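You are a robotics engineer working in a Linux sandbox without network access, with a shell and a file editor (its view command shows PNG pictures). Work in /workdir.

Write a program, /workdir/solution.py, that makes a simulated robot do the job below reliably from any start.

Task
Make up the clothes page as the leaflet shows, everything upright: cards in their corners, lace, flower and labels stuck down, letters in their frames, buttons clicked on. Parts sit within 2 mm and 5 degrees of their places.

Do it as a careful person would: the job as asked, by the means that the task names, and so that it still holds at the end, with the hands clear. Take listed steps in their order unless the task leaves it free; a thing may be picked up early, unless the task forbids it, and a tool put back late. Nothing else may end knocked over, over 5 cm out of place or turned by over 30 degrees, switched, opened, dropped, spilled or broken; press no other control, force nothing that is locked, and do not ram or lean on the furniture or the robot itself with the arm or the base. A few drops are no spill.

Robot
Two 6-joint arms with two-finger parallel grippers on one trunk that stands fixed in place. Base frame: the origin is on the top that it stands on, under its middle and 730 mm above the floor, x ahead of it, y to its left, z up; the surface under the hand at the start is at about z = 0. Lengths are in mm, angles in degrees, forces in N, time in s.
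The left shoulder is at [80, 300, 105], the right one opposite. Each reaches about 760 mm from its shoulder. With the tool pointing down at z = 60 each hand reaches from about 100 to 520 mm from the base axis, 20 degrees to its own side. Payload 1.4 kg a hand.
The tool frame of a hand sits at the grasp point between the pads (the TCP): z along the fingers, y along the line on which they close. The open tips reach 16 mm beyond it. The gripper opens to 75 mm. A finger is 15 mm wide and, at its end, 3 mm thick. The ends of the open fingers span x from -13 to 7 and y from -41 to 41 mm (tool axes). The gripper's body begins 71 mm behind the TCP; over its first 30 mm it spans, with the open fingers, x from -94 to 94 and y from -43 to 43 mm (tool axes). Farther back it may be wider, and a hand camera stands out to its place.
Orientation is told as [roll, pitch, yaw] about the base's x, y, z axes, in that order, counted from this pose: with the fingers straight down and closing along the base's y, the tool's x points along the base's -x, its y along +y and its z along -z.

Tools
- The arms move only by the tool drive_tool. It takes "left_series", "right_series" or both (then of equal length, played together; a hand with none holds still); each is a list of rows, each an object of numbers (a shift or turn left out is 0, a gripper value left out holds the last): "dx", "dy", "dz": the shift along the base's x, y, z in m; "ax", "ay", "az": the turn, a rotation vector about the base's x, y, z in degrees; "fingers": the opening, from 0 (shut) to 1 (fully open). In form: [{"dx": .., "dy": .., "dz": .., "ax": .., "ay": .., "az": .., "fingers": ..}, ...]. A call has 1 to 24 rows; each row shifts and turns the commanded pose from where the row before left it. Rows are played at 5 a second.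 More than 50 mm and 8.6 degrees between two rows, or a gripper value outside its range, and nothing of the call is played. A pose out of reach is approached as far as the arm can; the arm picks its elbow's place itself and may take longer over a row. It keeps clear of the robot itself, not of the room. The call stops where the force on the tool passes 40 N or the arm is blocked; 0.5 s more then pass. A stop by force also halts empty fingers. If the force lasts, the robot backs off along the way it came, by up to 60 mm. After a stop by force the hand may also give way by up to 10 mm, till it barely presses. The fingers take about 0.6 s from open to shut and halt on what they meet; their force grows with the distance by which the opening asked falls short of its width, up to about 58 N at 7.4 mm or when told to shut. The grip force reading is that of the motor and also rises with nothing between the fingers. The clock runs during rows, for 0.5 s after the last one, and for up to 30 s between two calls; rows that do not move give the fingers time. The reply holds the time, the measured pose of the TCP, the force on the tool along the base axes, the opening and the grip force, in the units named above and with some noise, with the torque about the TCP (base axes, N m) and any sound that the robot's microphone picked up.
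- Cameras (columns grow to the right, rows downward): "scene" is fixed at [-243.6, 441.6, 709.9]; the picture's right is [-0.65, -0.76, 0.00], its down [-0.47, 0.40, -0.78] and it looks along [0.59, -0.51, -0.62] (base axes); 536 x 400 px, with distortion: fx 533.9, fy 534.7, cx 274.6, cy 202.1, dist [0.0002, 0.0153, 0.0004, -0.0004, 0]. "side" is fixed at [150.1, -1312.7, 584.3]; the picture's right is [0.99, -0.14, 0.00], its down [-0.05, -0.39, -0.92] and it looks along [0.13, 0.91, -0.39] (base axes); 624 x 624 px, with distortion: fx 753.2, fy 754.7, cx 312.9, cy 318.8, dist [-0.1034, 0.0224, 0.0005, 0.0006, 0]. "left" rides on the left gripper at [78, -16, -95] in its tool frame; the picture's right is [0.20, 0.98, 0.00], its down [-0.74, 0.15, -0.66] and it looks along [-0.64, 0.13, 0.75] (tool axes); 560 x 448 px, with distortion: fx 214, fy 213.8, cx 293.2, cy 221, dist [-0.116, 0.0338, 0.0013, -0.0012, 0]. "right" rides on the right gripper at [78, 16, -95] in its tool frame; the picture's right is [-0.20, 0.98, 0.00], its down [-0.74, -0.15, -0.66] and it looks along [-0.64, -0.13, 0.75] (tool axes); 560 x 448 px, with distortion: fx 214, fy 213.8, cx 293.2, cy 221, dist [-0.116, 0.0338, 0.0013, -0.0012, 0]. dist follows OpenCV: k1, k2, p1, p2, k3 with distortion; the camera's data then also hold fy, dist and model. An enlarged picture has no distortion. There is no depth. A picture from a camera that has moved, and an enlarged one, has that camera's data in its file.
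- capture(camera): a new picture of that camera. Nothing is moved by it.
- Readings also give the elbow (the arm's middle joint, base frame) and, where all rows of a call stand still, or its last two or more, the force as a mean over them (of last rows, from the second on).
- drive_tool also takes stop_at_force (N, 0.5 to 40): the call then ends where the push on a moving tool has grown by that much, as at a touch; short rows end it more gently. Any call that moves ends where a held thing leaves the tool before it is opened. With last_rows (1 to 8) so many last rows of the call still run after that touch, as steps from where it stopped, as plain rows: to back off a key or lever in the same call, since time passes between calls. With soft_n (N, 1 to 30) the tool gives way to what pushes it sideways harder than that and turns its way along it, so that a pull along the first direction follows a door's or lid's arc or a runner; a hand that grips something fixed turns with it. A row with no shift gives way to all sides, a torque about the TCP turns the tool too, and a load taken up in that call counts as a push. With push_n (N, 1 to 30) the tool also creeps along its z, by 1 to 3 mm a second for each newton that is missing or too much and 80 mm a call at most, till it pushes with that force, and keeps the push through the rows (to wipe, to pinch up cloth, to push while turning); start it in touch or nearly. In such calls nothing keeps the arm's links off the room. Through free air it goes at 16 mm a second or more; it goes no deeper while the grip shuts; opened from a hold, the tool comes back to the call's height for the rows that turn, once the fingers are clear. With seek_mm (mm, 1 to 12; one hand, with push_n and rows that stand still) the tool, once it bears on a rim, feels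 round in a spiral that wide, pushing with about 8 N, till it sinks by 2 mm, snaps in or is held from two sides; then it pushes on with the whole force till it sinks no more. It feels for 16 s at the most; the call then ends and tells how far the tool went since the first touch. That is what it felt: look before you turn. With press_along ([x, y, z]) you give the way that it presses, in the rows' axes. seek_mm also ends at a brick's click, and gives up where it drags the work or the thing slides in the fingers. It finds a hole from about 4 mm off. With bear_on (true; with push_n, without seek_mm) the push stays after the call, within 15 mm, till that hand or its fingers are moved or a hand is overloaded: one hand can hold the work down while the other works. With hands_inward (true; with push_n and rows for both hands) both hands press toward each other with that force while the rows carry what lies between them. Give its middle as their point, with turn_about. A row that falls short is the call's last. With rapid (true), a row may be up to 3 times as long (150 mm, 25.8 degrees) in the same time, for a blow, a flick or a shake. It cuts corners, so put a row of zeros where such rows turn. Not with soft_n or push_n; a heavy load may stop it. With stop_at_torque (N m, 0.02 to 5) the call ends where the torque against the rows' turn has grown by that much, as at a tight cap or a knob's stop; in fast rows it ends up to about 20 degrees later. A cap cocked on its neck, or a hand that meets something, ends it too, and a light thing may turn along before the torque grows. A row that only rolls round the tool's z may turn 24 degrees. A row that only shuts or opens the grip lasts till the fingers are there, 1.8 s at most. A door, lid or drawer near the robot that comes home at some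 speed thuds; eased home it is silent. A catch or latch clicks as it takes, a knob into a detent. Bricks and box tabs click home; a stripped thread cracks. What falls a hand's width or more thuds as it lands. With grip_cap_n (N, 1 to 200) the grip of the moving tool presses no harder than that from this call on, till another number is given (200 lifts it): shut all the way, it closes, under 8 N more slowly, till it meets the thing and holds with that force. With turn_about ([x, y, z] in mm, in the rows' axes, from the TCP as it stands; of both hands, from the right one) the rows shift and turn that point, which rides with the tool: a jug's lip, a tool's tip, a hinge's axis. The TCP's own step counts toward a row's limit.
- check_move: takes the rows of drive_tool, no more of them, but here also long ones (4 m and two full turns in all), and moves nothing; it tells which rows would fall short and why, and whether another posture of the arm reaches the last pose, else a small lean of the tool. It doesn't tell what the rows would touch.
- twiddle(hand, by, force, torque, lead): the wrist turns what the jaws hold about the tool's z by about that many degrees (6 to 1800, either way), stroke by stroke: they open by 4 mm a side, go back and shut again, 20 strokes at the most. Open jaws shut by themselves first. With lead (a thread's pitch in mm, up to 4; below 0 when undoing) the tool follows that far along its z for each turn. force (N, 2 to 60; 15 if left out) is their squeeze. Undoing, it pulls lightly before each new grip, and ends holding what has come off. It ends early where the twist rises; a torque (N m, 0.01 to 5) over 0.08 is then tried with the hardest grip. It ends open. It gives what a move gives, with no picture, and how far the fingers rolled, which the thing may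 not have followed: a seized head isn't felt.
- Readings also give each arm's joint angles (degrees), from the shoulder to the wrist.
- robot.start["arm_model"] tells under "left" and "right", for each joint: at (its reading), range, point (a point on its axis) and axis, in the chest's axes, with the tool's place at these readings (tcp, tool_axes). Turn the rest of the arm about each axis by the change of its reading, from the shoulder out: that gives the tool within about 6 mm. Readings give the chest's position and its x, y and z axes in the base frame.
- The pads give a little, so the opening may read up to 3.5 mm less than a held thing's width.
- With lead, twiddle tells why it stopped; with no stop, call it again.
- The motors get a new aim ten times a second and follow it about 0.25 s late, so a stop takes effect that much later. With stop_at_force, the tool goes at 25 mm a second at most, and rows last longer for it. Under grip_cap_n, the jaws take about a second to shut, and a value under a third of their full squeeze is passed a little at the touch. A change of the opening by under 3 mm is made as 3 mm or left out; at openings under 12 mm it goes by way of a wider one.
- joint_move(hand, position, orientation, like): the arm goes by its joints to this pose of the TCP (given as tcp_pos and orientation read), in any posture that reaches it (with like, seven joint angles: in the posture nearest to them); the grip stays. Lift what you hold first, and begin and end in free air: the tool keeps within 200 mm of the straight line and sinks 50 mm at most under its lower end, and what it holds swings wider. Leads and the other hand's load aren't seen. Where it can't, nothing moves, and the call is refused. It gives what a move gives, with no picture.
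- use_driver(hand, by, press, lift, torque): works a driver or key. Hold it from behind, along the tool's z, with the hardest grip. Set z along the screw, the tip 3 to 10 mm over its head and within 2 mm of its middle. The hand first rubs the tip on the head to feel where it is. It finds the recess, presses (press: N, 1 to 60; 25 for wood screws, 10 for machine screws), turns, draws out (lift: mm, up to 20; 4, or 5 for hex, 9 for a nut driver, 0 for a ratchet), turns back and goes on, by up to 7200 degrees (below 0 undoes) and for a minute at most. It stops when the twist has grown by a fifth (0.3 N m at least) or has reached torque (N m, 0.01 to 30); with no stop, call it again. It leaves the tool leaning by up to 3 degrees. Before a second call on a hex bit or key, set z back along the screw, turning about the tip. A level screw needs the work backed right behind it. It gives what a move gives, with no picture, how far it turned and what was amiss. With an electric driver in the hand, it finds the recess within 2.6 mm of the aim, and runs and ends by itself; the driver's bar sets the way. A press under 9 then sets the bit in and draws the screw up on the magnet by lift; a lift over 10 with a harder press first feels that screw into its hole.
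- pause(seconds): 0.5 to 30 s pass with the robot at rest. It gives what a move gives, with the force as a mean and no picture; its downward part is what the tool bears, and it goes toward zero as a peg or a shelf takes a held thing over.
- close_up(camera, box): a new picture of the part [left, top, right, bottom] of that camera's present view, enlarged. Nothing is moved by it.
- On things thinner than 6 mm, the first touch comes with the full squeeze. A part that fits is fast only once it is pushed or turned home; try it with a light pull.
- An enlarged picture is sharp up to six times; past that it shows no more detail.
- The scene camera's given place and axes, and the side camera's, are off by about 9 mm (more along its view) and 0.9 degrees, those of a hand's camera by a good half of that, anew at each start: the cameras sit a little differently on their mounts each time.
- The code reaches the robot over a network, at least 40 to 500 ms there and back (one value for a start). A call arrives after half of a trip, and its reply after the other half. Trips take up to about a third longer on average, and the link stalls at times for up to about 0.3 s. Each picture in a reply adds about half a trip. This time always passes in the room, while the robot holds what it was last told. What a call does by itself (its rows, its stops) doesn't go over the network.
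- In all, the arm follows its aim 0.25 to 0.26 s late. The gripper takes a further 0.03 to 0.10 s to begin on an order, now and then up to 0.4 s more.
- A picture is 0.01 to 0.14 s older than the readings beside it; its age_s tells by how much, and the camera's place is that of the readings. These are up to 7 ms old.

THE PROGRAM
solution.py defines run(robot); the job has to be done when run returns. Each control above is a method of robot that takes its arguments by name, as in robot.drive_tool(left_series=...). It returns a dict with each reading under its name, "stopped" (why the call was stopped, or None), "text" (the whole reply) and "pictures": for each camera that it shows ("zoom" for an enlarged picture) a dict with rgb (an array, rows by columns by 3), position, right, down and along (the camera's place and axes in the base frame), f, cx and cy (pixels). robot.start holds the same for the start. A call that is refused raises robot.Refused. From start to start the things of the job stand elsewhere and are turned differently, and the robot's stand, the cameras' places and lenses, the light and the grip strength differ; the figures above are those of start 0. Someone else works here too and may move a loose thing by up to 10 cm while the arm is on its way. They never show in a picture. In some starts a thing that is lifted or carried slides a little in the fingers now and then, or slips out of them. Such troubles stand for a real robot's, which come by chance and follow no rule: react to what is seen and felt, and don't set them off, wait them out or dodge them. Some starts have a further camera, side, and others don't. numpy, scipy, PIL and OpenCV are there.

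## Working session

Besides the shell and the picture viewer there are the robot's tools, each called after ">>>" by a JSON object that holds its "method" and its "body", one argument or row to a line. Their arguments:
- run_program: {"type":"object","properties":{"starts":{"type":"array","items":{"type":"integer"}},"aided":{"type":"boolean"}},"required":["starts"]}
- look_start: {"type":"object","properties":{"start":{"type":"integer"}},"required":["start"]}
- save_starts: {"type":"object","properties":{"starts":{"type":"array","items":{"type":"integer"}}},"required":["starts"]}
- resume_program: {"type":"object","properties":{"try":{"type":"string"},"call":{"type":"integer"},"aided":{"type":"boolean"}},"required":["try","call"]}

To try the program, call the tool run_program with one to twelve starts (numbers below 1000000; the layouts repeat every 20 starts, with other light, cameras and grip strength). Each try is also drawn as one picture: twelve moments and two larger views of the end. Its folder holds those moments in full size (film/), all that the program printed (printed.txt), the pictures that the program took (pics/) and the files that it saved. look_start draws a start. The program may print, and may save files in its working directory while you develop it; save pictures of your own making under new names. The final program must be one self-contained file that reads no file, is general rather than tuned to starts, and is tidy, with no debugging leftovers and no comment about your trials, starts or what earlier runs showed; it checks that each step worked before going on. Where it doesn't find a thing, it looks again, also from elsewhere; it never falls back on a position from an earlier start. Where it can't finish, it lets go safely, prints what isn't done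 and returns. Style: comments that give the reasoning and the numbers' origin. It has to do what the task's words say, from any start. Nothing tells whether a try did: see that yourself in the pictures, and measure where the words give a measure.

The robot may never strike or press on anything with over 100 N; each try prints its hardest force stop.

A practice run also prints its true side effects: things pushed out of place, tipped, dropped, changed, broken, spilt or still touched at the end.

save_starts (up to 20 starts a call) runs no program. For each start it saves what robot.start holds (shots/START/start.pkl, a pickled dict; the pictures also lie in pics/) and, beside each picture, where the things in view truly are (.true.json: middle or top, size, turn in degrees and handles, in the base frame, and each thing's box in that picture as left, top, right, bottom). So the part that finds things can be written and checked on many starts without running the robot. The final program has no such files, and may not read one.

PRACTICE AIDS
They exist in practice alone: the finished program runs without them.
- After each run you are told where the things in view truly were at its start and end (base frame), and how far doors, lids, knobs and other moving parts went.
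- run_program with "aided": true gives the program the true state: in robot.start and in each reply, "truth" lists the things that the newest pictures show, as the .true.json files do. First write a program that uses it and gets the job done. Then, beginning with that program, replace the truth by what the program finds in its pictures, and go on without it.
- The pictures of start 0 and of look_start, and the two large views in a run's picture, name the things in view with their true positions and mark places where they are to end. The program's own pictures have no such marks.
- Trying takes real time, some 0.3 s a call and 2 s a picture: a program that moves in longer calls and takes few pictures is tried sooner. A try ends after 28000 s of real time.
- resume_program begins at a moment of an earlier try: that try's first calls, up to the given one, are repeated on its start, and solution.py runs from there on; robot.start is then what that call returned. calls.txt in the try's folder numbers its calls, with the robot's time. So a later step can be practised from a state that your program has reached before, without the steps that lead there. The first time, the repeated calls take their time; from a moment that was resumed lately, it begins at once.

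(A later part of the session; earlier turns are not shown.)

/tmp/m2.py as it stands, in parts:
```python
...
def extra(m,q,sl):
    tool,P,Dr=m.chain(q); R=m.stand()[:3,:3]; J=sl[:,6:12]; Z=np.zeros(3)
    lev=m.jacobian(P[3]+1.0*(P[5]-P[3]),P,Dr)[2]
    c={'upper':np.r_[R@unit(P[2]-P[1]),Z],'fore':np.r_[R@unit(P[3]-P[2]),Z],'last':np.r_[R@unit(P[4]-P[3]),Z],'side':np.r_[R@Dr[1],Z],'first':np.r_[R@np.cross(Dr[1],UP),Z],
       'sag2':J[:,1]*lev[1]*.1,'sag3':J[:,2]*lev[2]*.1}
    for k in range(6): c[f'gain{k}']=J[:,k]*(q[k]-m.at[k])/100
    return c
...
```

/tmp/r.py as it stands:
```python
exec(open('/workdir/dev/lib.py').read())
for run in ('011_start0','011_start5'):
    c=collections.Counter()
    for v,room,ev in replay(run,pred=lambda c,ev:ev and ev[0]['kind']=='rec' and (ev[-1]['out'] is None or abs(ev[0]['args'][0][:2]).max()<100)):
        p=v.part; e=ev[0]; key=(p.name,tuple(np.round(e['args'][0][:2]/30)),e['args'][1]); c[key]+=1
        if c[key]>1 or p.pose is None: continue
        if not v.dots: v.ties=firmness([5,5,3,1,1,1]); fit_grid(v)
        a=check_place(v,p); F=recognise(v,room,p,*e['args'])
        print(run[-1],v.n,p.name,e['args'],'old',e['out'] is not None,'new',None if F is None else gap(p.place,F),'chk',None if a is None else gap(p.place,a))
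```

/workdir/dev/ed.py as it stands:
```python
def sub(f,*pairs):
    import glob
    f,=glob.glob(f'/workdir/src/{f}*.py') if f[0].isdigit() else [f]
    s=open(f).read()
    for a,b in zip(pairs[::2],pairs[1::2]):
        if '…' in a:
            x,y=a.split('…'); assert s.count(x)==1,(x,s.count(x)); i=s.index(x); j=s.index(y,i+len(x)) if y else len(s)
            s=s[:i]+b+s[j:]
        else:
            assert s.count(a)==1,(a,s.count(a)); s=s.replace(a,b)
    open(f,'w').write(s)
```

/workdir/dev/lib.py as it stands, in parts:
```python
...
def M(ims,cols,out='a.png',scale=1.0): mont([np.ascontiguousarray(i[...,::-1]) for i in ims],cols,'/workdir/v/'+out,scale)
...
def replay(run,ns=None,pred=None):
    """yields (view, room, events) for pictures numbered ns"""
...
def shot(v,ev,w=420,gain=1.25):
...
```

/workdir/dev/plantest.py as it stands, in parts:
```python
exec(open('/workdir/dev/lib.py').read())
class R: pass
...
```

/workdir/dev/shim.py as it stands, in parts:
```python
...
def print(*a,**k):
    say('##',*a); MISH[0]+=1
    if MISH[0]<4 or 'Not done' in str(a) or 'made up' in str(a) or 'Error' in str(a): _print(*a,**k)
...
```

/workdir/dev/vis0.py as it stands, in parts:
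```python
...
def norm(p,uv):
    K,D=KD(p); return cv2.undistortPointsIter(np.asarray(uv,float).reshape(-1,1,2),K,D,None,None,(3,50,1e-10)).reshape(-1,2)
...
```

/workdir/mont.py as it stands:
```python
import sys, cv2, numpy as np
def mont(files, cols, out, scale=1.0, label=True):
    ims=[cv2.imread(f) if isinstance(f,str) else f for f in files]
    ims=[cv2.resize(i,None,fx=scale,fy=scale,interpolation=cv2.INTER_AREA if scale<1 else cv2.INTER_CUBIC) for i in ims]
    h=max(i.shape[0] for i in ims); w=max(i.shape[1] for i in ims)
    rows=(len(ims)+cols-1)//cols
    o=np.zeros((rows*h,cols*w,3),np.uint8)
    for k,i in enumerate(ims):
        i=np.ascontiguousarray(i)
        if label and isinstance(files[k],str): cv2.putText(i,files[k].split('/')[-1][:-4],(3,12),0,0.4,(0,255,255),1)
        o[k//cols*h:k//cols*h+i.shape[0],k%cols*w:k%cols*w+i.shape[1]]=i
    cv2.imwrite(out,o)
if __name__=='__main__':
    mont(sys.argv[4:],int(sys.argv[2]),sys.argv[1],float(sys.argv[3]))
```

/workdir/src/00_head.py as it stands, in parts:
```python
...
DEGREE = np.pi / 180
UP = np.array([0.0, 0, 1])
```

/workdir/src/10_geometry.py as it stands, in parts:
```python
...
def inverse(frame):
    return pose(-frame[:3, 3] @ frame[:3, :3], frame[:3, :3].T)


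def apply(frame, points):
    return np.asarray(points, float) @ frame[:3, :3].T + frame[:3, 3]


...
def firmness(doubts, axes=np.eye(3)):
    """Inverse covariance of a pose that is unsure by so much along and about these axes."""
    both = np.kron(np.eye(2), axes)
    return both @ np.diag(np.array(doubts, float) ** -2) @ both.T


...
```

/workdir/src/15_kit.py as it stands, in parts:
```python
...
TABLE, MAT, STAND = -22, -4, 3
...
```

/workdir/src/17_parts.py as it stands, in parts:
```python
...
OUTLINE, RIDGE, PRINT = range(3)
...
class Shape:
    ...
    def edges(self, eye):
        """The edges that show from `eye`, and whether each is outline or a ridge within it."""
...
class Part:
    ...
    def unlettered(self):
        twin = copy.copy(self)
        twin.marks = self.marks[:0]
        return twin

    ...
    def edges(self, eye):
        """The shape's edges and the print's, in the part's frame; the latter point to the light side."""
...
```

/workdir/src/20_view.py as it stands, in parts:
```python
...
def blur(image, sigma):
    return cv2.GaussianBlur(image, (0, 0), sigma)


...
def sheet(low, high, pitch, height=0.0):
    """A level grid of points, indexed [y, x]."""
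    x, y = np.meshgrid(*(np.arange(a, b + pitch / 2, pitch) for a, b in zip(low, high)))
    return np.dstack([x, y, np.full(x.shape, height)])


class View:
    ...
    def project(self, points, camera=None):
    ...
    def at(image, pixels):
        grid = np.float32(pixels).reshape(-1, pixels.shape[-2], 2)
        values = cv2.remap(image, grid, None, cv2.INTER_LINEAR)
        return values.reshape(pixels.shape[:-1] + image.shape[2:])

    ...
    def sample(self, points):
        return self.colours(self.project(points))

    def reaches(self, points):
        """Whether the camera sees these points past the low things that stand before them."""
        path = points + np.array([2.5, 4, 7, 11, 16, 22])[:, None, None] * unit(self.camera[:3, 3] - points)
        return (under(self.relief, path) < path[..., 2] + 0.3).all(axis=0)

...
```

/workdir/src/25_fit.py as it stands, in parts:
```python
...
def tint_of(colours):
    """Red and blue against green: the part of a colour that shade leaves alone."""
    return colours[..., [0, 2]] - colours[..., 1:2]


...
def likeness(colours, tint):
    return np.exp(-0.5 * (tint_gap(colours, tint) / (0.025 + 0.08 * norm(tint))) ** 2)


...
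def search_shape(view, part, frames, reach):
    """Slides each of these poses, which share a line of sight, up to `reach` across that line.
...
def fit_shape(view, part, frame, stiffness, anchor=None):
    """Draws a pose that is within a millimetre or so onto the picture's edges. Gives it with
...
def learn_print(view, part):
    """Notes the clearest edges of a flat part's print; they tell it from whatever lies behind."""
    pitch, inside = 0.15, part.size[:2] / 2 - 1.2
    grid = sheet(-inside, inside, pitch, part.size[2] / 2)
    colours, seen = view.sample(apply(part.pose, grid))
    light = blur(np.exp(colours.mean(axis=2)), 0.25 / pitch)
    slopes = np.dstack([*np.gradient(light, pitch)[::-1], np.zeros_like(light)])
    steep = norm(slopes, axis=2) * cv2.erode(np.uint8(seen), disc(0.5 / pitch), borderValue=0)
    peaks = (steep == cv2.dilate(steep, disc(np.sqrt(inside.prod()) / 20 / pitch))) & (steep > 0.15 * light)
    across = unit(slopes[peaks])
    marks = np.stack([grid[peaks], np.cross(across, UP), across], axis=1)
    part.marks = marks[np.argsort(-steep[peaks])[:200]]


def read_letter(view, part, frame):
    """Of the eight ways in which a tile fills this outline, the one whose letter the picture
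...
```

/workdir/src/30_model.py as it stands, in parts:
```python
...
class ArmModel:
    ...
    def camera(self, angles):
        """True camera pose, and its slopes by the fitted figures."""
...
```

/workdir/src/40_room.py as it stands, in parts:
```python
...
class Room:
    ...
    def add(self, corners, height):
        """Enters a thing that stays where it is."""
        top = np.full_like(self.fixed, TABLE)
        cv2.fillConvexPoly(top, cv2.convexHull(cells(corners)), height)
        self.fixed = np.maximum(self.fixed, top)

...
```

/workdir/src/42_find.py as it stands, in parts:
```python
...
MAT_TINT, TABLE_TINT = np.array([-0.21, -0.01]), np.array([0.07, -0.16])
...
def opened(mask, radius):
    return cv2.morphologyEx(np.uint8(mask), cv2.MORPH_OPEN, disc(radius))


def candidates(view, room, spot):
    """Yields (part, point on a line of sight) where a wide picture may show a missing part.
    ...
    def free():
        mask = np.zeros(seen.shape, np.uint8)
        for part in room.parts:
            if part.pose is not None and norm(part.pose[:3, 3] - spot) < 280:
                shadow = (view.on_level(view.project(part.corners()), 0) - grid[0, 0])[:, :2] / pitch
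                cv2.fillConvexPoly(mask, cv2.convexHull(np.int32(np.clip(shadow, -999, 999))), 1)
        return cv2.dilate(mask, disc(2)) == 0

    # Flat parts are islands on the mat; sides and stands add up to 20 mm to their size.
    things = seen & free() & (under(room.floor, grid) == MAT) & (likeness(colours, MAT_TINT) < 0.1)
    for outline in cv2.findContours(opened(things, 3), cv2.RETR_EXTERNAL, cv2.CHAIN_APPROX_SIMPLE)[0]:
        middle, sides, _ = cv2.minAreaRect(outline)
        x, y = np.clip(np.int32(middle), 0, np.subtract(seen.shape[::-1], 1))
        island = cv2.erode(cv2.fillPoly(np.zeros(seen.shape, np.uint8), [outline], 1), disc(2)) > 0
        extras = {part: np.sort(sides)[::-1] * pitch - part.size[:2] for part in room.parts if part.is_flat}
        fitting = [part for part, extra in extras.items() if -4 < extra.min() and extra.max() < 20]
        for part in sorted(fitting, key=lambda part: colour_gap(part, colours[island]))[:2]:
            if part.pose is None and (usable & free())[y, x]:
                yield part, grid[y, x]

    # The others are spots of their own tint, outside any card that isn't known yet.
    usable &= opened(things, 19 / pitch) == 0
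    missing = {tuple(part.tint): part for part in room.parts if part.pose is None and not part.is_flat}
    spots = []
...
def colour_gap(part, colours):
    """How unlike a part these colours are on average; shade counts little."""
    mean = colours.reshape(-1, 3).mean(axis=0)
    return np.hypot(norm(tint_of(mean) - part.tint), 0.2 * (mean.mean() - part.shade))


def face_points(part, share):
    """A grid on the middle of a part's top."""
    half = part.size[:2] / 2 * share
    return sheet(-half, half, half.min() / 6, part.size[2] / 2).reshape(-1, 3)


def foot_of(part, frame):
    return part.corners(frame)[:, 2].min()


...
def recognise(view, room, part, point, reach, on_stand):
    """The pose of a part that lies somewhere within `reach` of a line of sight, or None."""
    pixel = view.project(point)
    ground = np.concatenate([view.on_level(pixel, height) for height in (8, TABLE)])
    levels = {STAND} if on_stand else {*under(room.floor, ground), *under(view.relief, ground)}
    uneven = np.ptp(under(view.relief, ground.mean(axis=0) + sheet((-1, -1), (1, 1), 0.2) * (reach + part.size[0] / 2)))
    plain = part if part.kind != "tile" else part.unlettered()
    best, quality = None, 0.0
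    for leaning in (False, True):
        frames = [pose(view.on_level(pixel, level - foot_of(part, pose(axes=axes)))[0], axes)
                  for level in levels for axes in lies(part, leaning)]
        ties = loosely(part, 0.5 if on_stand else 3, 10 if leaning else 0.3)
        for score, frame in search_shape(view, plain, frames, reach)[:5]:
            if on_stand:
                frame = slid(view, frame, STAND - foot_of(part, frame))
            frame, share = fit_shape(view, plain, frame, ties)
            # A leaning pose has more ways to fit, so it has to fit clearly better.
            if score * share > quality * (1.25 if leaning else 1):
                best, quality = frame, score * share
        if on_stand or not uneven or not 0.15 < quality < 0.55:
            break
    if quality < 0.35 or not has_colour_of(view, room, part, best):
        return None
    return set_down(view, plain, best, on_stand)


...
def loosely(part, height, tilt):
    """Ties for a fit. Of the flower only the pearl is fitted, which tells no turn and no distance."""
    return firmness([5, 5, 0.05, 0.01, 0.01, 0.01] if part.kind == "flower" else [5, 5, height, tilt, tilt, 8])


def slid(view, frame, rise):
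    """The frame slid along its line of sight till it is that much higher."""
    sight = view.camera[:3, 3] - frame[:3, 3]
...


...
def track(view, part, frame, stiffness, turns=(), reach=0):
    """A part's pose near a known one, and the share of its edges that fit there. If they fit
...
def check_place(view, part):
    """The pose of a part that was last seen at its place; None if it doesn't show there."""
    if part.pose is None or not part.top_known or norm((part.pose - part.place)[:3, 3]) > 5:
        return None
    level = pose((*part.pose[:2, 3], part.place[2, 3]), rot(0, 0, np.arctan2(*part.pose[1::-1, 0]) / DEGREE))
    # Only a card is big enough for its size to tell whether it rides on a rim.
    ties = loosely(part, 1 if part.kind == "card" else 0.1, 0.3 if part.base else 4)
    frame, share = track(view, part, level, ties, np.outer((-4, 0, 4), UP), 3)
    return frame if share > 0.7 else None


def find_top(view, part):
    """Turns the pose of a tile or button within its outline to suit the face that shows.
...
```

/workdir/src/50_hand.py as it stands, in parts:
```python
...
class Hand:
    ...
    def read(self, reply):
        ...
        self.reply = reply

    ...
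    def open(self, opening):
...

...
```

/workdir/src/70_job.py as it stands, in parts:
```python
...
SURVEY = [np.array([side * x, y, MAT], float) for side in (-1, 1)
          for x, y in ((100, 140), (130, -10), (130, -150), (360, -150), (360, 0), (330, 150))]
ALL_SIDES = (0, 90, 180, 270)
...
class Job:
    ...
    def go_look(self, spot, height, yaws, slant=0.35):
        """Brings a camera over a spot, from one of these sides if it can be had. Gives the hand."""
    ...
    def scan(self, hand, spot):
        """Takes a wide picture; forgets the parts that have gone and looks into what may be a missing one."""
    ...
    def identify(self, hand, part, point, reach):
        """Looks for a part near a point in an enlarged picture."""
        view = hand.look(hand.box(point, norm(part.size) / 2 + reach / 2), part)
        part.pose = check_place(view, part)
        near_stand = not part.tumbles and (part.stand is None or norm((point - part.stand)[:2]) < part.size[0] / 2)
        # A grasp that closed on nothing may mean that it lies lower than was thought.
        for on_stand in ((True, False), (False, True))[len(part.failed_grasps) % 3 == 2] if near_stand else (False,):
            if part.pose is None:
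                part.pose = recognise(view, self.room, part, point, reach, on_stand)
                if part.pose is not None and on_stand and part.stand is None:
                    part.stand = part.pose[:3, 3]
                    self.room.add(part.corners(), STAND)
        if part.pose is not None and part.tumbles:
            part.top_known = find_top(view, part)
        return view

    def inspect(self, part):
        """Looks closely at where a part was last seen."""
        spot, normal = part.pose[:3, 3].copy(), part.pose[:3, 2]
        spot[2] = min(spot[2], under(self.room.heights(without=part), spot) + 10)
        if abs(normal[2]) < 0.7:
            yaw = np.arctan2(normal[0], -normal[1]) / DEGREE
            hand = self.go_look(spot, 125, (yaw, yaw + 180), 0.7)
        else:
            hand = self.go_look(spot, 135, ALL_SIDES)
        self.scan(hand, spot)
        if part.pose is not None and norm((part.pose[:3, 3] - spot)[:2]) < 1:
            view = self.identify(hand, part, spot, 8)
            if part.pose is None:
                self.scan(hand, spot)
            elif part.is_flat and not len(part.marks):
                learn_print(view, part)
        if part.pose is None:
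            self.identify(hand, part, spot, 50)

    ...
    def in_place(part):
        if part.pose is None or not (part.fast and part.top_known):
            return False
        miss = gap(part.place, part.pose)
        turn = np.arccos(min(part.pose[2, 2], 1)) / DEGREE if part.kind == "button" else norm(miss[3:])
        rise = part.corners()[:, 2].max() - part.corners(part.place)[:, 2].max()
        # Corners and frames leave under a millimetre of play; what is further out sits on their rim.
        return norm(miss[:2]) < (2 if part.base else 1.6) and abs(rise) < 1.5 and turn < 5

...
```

View /workdir/v/a.png

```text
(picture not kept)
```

```bash
cd /workdir; grep -n "missing" runs/011_start*/log.txt; ./lg 011_start0 0 1100 | grep -E "label" | head -20; ./lg 011_start0 1035 1075 | head -24; ./lg 011_start0 1255 1300 | head -24
```

```text
runs/011_start0/log.txt:65:  96 missing ['black label']
runs/011_start5/log.txt:62:  93 missing []
 50 id grey label [-309.5 21.5 0] 12 -> None True dots 0
 51 id black label [-309.5 21.5 0] 12 -> None True dots 0
 79 id grey label [264 0.5 0] 12 -> [259.8 0.7 6 0 0.2 0.3] True dots 0
 90 id red label [345.5 4.5 0] 12 -> [345.9 3.3 6 0 0 0.8] True dots 0
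 96 missing ['black label']
 197 id black label [-307.9 15.6 0] 12 -> [-306.4 16.1 -1.9 0 0 -89.8] True dots 0
1035 ## letter C: it does not go in
1038 id letter C [-74.8 79.2 5] 8 -> [-74.9 79.8 6 0 0.1 -0.4] True dots 10
1038 PLACED letter C [0.1 -0.2 0 0 0.1 -0.4] t 1812.1
1042 id letter L [312.4 91.1 2] 8 -> [312.8 90.5 2 -0.1 0 32.2] True dots 0
1042 MOVE letter L right tilt 0 0 idx 0 3 0 0 slack 6.0 6.0 [147.2 0.3 2]
1045 track [3.8 -1 0.1 0 0 -0.5]
1048 shut 17.1 28.0
1054 lower 11.3 F [-2.46, 0.8, 10.19] at [146.7 0.4 8.6]
1059 id letter L [147 1.3 6] 8 -> None True dots 0
1061 id letter L [147.5 -0.2 0] 8 -> None True dots 0
1062 id letter L [147 1.3 6] 50 -> [144.6 -3.5 6.8 76.2 8.3 -150.4] True dots 12
1062 MOVE letter L right tilt 29 -25 idx 0 1 67 1 slack 6.0 6.0 [147.2 0.3 2]
1067 shut 17.1 27.6
1072 lower 10.8 F [-0.33, 0.26, 4.25] at [142.5 0.7 6.4]
1258 shut 17.1 27.1
1259 track None
1263 lower 9.0 F [0.12, 0.69, 5.97] at [149.1 0.3 7.8]
1268 id letter O [129.3 -7.3 0] 8 -> None False dots 0
1269 id letter O [148.3 1.7 6] 50 -> None False dots 11
1272 id letter O [133.8 -10.3 0] 8 -> [131.6 -11.3 5 90 0.2 0.3] False dots 0
1275 id letter O [131.6 -11.3 5] 8 -> [131.7 -11.3 5 -90 -0.1 0.1] True dots 0
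1275 MOVE letter O right tilt -20 40 idx 0 0 14 2 slack 3.5 6.0 [147.2 0.3 5.7]
1280 shut 17.1 28.3
1285 lower 5.8 F [-0.06, 0.01, 2.44] at [145.5 4 9.7]
1290 id letter O [145.2 4.7 6] 8 -> None True dots 0
1292 id letter O [145.7 9.2 0] 8 -> None True dots 0
1293 id letter O [145.2 4.7 6] 50 -> [144.4 6.9 6.6 -44.5 29.9 105.5] True dots 13
1293 MOVE letter O right tilt -16 30 idx 0 3 6 1 slack 6.0 6.0 [147.2 0.3 2]
1298 shut 17.1 27.2
```

```bash
cd /workdir; cat > /tmp/c.py <<'E'
exec(open('/workdir/dev/lib.py').read())
I=[]
for v,room,ev in replay('011_start0',list(range(72,92))+[197,50]):
    if v.distortion.any() and v.camera[0,3]<250:
        print(v.n,v.camera[:3,3],v.project(np.array([175,2,0.]))); I.append(shot(v,ev,500))
        for s in SURVEY:
            if norm(s[:2]-v.camera[:2,3]-(0,70))<75: print('  ',s,[(p.name,q) for p,q in candidates(v,room,s)])
    if v.n in(197,50): I.append(shot(v,ev,500))
M(I,3)
E
python /tmp/c.py
```

```text
73 [100.06  24.03 205.78] [153.54 -30.7 ]
   [100. 140.  -4.] [('letter S', array([226.5, 213.5,   0. ])), ('letter C', array([220.5, 122. ,   0. ])), ('letter E', array([139.5, 125. ,   0. ])), ('button 1', array([  1.5, 224. ,   0. ])), ('letter C', array([-13.5, 225.5,   0. ]))]
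78 [128.31 -82.6  202.89] [264.07 160.65]
   [130. -10.  -4.] [('grey label', array([264. ,   0.5,   0. ])), ('black label', array([264. ,   0.5,   0. ])), ('button 1', array([292.5, -40. ,   0. ])), ('button 1', array([142.5, -40. ,   0. ]))]
83 [ 128.88 -219.15  207.34] [292.76 245.56]
   [ 130. -150.   -4.] [('button 3', array([ 108. , -163.5,    0. ])), ('button 3', array([ -42. , -106.5,    0. ]))]
```

View /workdir/v/a.png

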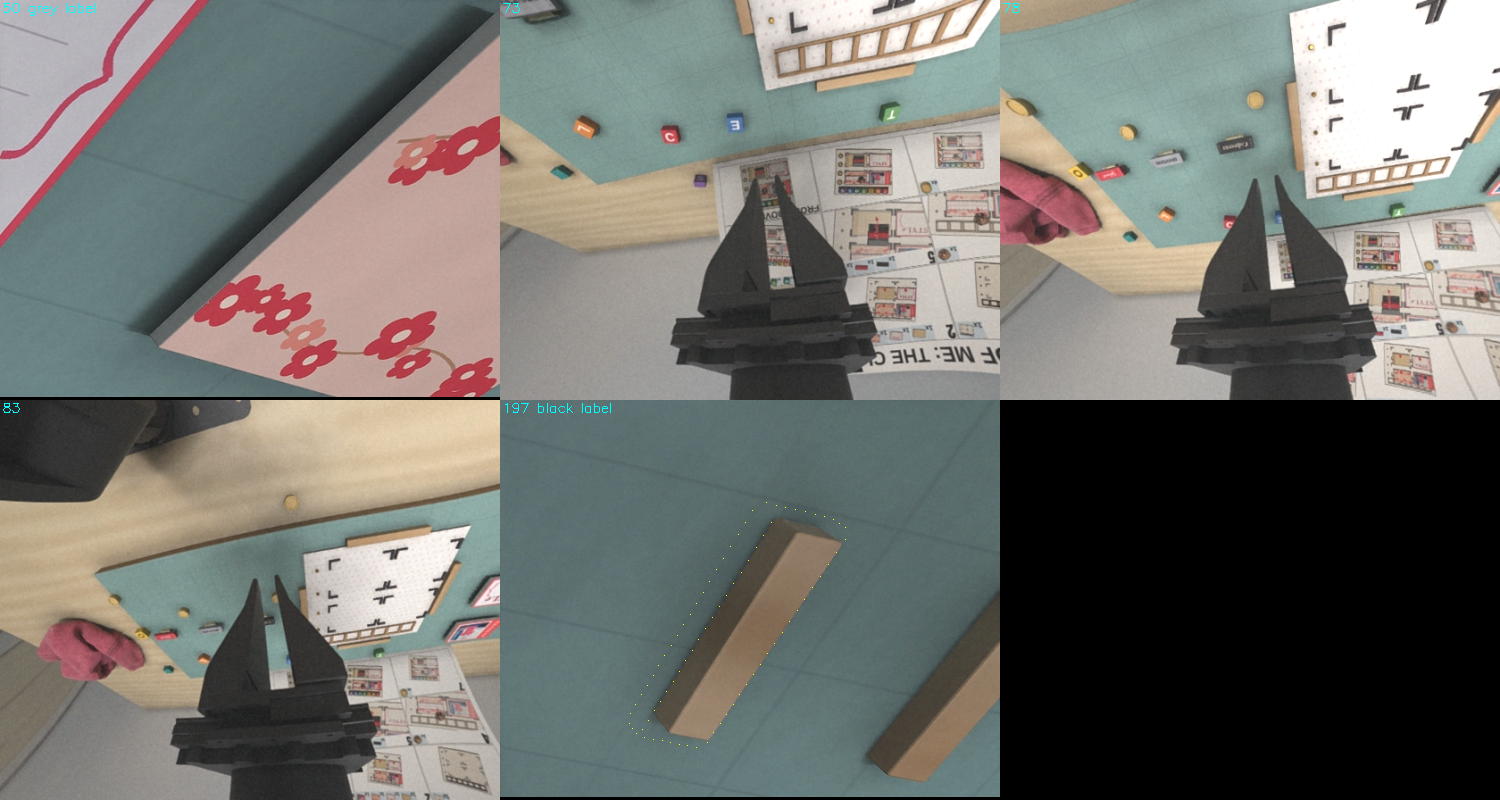

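```bash
cd /workdir; cat > /tmp/c.py <<'E'
exec(open('/workdir/dev/lib.py').read())
I=[]
def isl(v):
    grid=sheet((120,-60),(390,60),1.5); c,seen=v.sample(grid); c=blur(c,.7); th=seen&(likeness(c,MAT_TINT)<.1)
    I.extend(cv2.resize(x,None,fx=2.5,fy=2.5,interpolation=0) for x in (v.at(v.rgb,v.project(grid)),np.uint8(np.dstack([th*255,opened(th,3)*255,th*255]))))
    print([np.round(np.array(cv2.minAreaRect(o)[1])*1.5) for o in cv2.findContours(opened(th,3),cv2.RETR_EXTERNAL,cv2.CHAIN_APPROX_SIMPLE)[0]], tint_of(np.median(c[seen],0)),np.median(c[seen]))
for v,room,ev in replay('011_start0',[78]): isl(v)
M(I,2)
G=collections.defaultdict(list)
for run in ('011_start0','011_start5'):
    for v,room,ev in replay(run,pred=lambda c,ev:ev and ev[0]['kind']=='rec' and ev[-1]['out'] is not None and c['n']<1400):
        p=v.part; F=ev[-1]['out']
        if p.is_flat: pts=face_points(p,.9)
        else: e,r=p.shape.edges(apply(inverse(F),v.camera[:3,3])); pts=(e[:,0]-1.5*e[:,2])[r==OUTLINE]
        c,s=v.sample(apply(F,pts)); s&=v.reaches(apply(F,pts)); G[p.name].append(f'{colour_gap(p,c[s])*100:.0f}/{fit_shape(v,p.unlettered(),F,loosely(p,.5,.3))[1]*100:.0f}')
for k,v in G.items(): print(k,*v[:22])
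E
python /tmp/c.py; cat /tmp/b.py
```

```text
[array([16., 38.]), array([16., 36.]), array([18., 21.]), array([16., 16.]), array([120.,  63.])] [-0.19 -0.01] -0.31334132
outfit card 2/97 4/77 7/77 5/71 2/68 4/100 5/64
style card 5/99 3/73 4/72 2/81 2/97 5/65
letter T 6/100 7/100 7/98 5/100 7/100 7/82
lace 1/95 2/94 1/100 1/87
flower 4/100 2/96
floral card 3/97 1/91 3/96 1/95 3/76 2/85
brands card 2/64 1/77 3/91 1/54
letter S 14/98 11/100 10/100 7/57 12/100 8/100 10/100
letter C 17/100 9/97 21/62 18/97 3/82 19/100 22/80 12/82 8/100
letter E 3/79 8/100 4/99 6/76 20/81
grey label 1/100 2/80
button 1 7/100 10/99 5/97
button 2 1/93 9/100
button 3 2/98 5/97
red label 2/98 2/100
letter O 8/89 14/76 11/100 13/86 17/100 16/100 8/96 9/56 17/100 17/100 5/55 8/62 12/79 12/66 12/64 12/60 11/66 12/63 12/65 12/63 17/100 14/100
button 4 10/82 5/99
letter L 12/100 8/81 8/100 13/100 14/98 17/100 9/94 13/63 11/66 12/73 12/97 11/100 13/100 17/100 16/100 9/100 8/81
letter H 19/100 8/100 11/100 12/88 13/100 7/100 8/100 8/100 7/98 8/99 7/98 7/100 10/100 8/88 7/98 7/97 8/91 8/95 7/85 8/88
black label 23/88 3/87
exec(open('/workdir/dev/lib.py').read()); from buttons import BUT
import collections; R=collections.defaultdict(list); ims=[]
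src=open('/workdir/src/42_find.py').read().replace("    if quality < 0.35 or","    Q[0]=quality\n    if quality < 0.35 or").replace("    rivals = [","    Q[1]=np.r_[tint_of(colours[shown].mean(0)),colours[shown].mean()]\n    rivals = ["); exec(src); Q=[0,0]
for s,V,T in cached():
    P=kit(); room=Room(P)
    for v in V:
        t=v.e['tag']
        if t[0]=='buttons':
            for b in BUT[s]:
                pt=np.array([*b,-5.]); p=P[-1]
                if np.abs(v.project(pt)/v.size-.5).max()<.42:
                    p.pose=recognise(v,room,p,pt,8); R['button'].append(np.r_[Q[0],Q[1]])
                    if p.pose is None: print('rej',s,b,Q); continue
                    k=find_top(v,p)
                    if p.pose[2,2]<.99 or not k or b[1]<-140: ims.append(draw(v,p,p.pose,txt=f'{s} q{Q[0]:.2f} z{p.pose[2,3]:.1f} {p.pose[2,2]:.2f} {k}'))
        if t[0] not in('near','far'): continue
        tr=T[t[1]]; c=[p for p in P if np.abs(np.sort(p.size)-np.sort(tr['size'])).max()<1.5 and (p.kind!='card' or p.name==tr['name'])]
        col,ok=v.sample(tr['p']+np.c_[SIGNS*(6,4),np.ones(4)*2]); p=min(c or P[9:16],key=lambda p:colour_gap(p,np.median(col,0)))
        p.pose=recognise(v,room,p,tr['p'],8)
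        if p.pose is None: print('rej',s,t[0],p.name,Q); ims.append(cv2.resize(v.rgb,(240,240))); continue
        R[p.name].append(np.r_[Q[0],Q[1]]); k=find_top(v,p) if p.tumbles else True
        e=p.pose[:3,3]-tr['p']; tilt=np.degrees(np.arccos(p.pose[2,2].clip(-1,1)))
        if norm(e)>4.5 or abs(e[2])>1.5 or abs(tilt-tr['tilt'])>4 or not k or 0<tr['tilt']<90: ims.append(draw(v,p,p.pose,txt=f'{s} q{Q[0]:.2f} {e.round()} t{tilt:.0f}/{tr["tilt"]} {k}'))
for k in sorted(R): a=np.array(R[k]); print(k.ljust(14),len(a),np.sort(a[:,0])[:3],a[:,1:].mean(0),a[:,1:].std(0))
M(ims,7)
```

View /workdir/v/a.png

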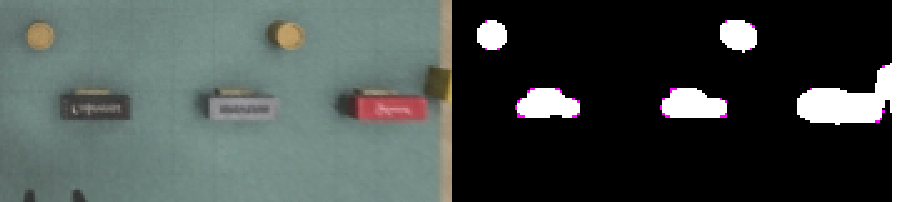

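```bash
cd /workdir; python - <<'E'
exec(open('/workdir/dev/ed.py').read())
sub('42','''    # Flat parts are islands on the mat; sides and stands add up to 20 mm to their size.
''','''    # Flat parts are islands on the mat. Sides and stands add to their size; a grey one's rim fades into the mat.
''','-4 < extra.min() and extra.max() < 20','-11 < extra.min() and extra.max() < 22',
'''        for score, frame in search_shape(view, plain, frames, reach)[:5]:
…    if quality < 0.35''','''        found = search_shape(view, plain, frames, reach)
        flat, on_side = ([pair for pair in found if (abs(pair[1][2, 2]) > 0.7) == way] for way in (True, False))
        for score, frame in flat[:6 if part.is_flat else 4] + on_side[:4]:
            if on_stand:
                frame = slid(view, frame, STAND - foot_of(part, frame))
            frame, share = fit_shape(view, plain, frame, ties)
            # A tile on its side can have the outline of one that lies flat; a legible letter settles it.
            merit = score * share * (1.4 if part.kind == "tile" and read_letter(view, part, frame) is not None else 1)
            # A leaning pose has more ways to fit, so it has to fit clearly better.
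            if merit > max(quality, to_beat):
                best, quality = frame, merit
        if on_stand or not uneven or not 0.15 < quality < (0.75 if part.kind == "tile" else 0.55):
            break
        to_beat = 1.25 * quality
''','best, quality = None, 0.0','best, quality, to_beat = None, 0.0, 0.0',
'''    return (seen.mean() > 0.85 and shown.mean() > 0.3…def loosely''','''    if seen.mean() < 0.85 or shown.mean() < 0.3:
        return False
    # A flat top keeps its colour; the shaded sides of a tile lose much of theirs.
    limits = [0.13 if part.is_flat else 0.35] + [colour_gap(other, colours[shown]) for other in rivals]
    return colour_gap(part, colours[shown]) <= min(limits)


''',
'''    # Only a card is big enough for its size to tell whether it rides on a rim.
    ties = loosely(part, 1 if part.kind == "card" else 0.1, 0.3 if part.base else 4)
    frame, share = track(view, part, level, ties, np.outer((-4, 0, 4), UP), 3)
    return frame if share > 0.7 else None''','''    frame, share = track(view, part, level, loosely(part, 0.1, 0.3), np.outer((-4, 0, 4), UP), 3)
    if part.kind == "card":
        frame, share = track(view, part, frame, loosely(part, 0.1, 2))     # it may ride on a corner's rim
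    return frame if share > (0.8 if part.tumbles else 0.65) else None''')
sub('25','''    colours, seen = view.sample(apply(part.pose, grid))
''','''    outline = fit_shape(view, part.unlettered(), part.pose, firmness([5, 5, 2, 0.5, 0.5, 8]))[0]
    colours, seen = view.sample(apply(outline, grid))
''')
sub('70','''            part.top_known = find_top(view, part)
''','''            part.top_known = find_top(view, part)
        if part.pose is not None and part.is_flat and norm((part.pose - part.place)[:2, 3]) > 10:
            learn_print(view, part)
''','''            view = self.identify(hand, part, spot, 8)
            if part.pose is None:
                self.scan(hand, spot)
            elif part.is_flat and not len(part.marks):
                learn_print(view, part)
''','''            self.identify(hand, part, spot, 8)
            if part.pose is None:
                self.scan(hand, spot)
''',
'''        if abs(normal[2]) < 0.7:
            yaw = np.arctan2(normal[0], -normal[1]) / DEGREE
''','''        # A view that misled once would do so again.
        turn = (0, 35, -35)[len(part.failed_grasps) % 3]
        if abs(normal[2]) < 0.7:
            yaw = np.arctan2(normal[0], -normal[1]) / DEGREE + turn
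''','hand = self.go_look(spot, 135, ALL_SIDES)','hand = self.go_look(spot, 135, np.add(ALL_SIDES, turn))',
'norm(part.size) / 2 + reach / 2','norm(part.size) / 2 + 0.8 * reach',
'return norm(miss[:2]) < (2 if part.base else 1.6) and abs(rise) < 1.5','return norm(miss[:2]) < (2 if part.base else 1.7) and abs(rise) < 1.6')
E
cp /tmp/b.py dev/rectest.py; sed -i 's/recognise(v,room,p,pt,8)/recognise(v,room,p,pt,8,False)/; s/recognise(v,room,p,tr\[.p.\],8)/recognise(v,room,p,tr["p"],8,not p.tumbles)/; s/if norm(e)>4.5 or/if norm(e)>8 or/' dev/rectest.py; (python /tmp/r.py | sed 's/  */ /g; s/array//' | grep -E "letter [CHSLO]|card" | cut -d' ' -f1-4,10- > /tmp/r.txt &) ; time python dev/rectest.py; cat /tmp/r.txt
```

```text
rej 1 far letter C [np.float64(0.5379672646522522), array([ 0.52, -0.  , -1.21], dtype=float32)]
rej 1 near letter T [np.float64(0.06799580492079257), array([ 0.62,  0.04, -1.08], dtype=float32)]
rej 1 far flower [0.0, array([ 0.03,  0.03, -0.19], dtype=float32)]
rej 2 far letter T [np.float64(0.9278471708297729), array([-0.29, -0.26, -1.06], dtype=float32)]
rej 2 far flower [0.0, array([ 0.01,  0.03, -0.04], dtype=float32)]
rej 6 far letter S [np.float64(0.8240679491649975), array([ 0.22,  0.43, -0.39], dtype=float32)]
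rej 9 near letter T [np.float64(0.016528690718114376), array([ 0.62,  0.01, -1.01], dtype=float32)]
rej 9 far flower [np.float64(0.373312771320343), array([ 0.25, -0.18, -0.75], dtype=float32)]
rej 12 far letter S [0.0, array([ 0.37, -0.39, -0.77], dtype=float32)]
rej 12 far flower [0.0, array([ 0.03,  0.01, -0.15], dtype=float32)]
rej 14 near letter L [np.float64(0.4292018711566925), array([ 0.12, -0.62, -0.57], dtype=float32)]
rej 16 far letter T [np.float64(0.11051311157643795), array([-0.62,  0.01, -0.82], dtype=float32)]
black label    18 [0.6  0.6  0.61] [-0.  0. -1.] [0.   0.01 0.07]
brands card    18 [0.41 0.62 0.71] [ 0.1  -0.16 -0.37] [0.   0.01 0.07]
button         27 [0.42 0.42 0.43] [ 0.12 -0.32 -0.62] [0.01 0.04 0.13]
floral card    18 [0.72 0.75 0.78] [ 0.24 -0.04 -0.32] [0.01 0.01 0.11]
flower         14 [0.53 0.53 0.56] [ 0.19 -0.14 -0.93] [0.03 0.02 0.11]
grey label     18 [0.53 0.55 0.57] [-0.02  0.05 -0.47] [0.   0.01 0.07]
lace           18 [0.52 0.53 0.55] [ 0.07  0.03 -0.21] [0.01 0.01 0.14]
letter C       17 [0.54 0.68 0.68] [ 0.67  0.05 -0.94] [0.06 0.03 0.09]
letter E       18 [0.96 0.96 1.1 ] [-0.3   0.3  -0.87] [0.03 0.03 0.15]
letter H       18 [0.7  0.76 0.76] [-0.52 -0.   -0.95] [0.04 0.01 0.08]
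letter L       16 [0.73 0.82 0.9 ] [ 0.37 -0.37 -0.82] [0.01 0.03 0.09]
letter O       16 [1.08 1.12 1.18] [ 0.13 -0.63 -0.62] [0.02 0.04 0.07]
letter S       16 [0.55 0.65 0.66] [ 0.15  0.33 -0.77] [0.02 0.04 0.09]
letter T       17 [0.93 0.98 1.  ] [-0.31 -0.28 -0.85] [0.01 0.01 0.11]
outfit card    18 [0.41 0.47 0.49] [ 0.23  0.09 -0.62] [0.01 0.01 0.09]
red label      18 [0.53 0.67 0.67] [ 0.74  0.1  -0.69] [0.02 0.01 0.06]
style card     18 [0.46 0.46 0.49] [ 0.03  0.03 -0.21] [0.02 0.01 0.07]
0 137 outfit card old True new [-0.8 -0.07 0.04 -0.18 -0.09 0.13] chk None
0 194 floral card False) old True new [-0.39 -0.5 0. -0.15 -0.11 0.06] chk [-0.41 -0.45 -0.05 -1.47 -0.69 0.11]
0 227 style card old True new [ 0.33 0.4 -0.01 -0.05 0. 0.09] chk [ 0.33 0.41 -0.03 -0.24 0.02 0.1 ]
0 256 brands card False) old False new [-0.62 -0.66 0.03 -0.11 -0.09 -0.04] chk [-0.63 -0.63 -0.05 -1.4 -0.31 -0.06]
0 934 letter C old True new [ 2.46 -0.37 1.76 -16.12 2.46 177.15] chk None
0 1059 letter L False) old False new None chk None
0 1136 letter L False) old True new [ 0.37 -0.08 -0. -0.03 -0.04 -0.12] chk [ 0.36 -0.07 -0.01 -0.01 -0.03 -0.07]
0 1208 letter O False) old False new None chk None
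0 1290 letter O False) old False new None chk None
0 1462 letter H old True new [ 0.33 -0.36 -0. -0.05 -0. 0.32] chk [ 0.33 -0.36 -0. -0.01 0. 0.31]
0 1591 letter S old True new [-0.24 -0.2 0. -0.02 0. -0.3 ] chk [-0.25 -0.21 -0. 0. -0. -0.3 ]
0 1635 letter O False) old True new [ 0.25 -0.46 -0.01 0. -0.13 -0.44] chk [ 0.23 -0.46 -0.01 0.02 -0.06 -0.39]
5 120 outfit card old True new [-0.48 -0.45 -0.02 -0.08 0.03 0.03] chk [-0.45 -0.46 -0.06 -0.71 0.39 0.09]
5 151 floral card old True new [-1.28 0.28 0.05 -0.04 -0.17 0.18] chk [-1.26 0.28 -0.02 -0.19 -1.56 0.15]
5 177 style card old True new [-0.37 0.06 0.02 -0.22 -0.03 0.28] chk [-0.36 0.08 -0.08 -1.25 -0.3 0.26]
5 210 brands card False) old False new [-2.49 0.05 0.09 -0.22 0.14 0.18] chk [-2.3 0.1 -0. -1.71 1.31 0.18]
5 562 letter C old True new [ 6.82 -3.14 2.51 0.01 -0.06 0.28] chk None
5 591 letter C False) old True new [ 0.06 -0.13 0.02 0.03 -0.05 -0.12] chk [ 0.02 -0.12 0.01 0.01 -0.03 -0.16]
5 755 letter L old True new [ 0.49 0.23 -0. 0. -0.03 0.04] chk [ 0.48 0.22 -0. 0. -0.01 0.06]
5 785 letter O old False new None chk None
5 850 letter O 8, False) old False new None chk None
5 936 letter H False) old True new [ 2.74 -0.29 0.01 0.07 -0.06 89.76] chk None
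5 1147 letter S old True new [ 0.2 -0.44 0.01 -0.01 0.01 -0.3 ] chk [ 0.2 -0.43 0.01 -0. 0.01 -0.28]
5 1254 letter O old True new [ 0.68 -0.38 0.02 0.19 -0.06 -0.77] chk [ 0.6 -0.4 -0. 0.06 -0.04 -0.57]
real	0m32.901s
user	0m32.513s
sys	0m0.311s
```

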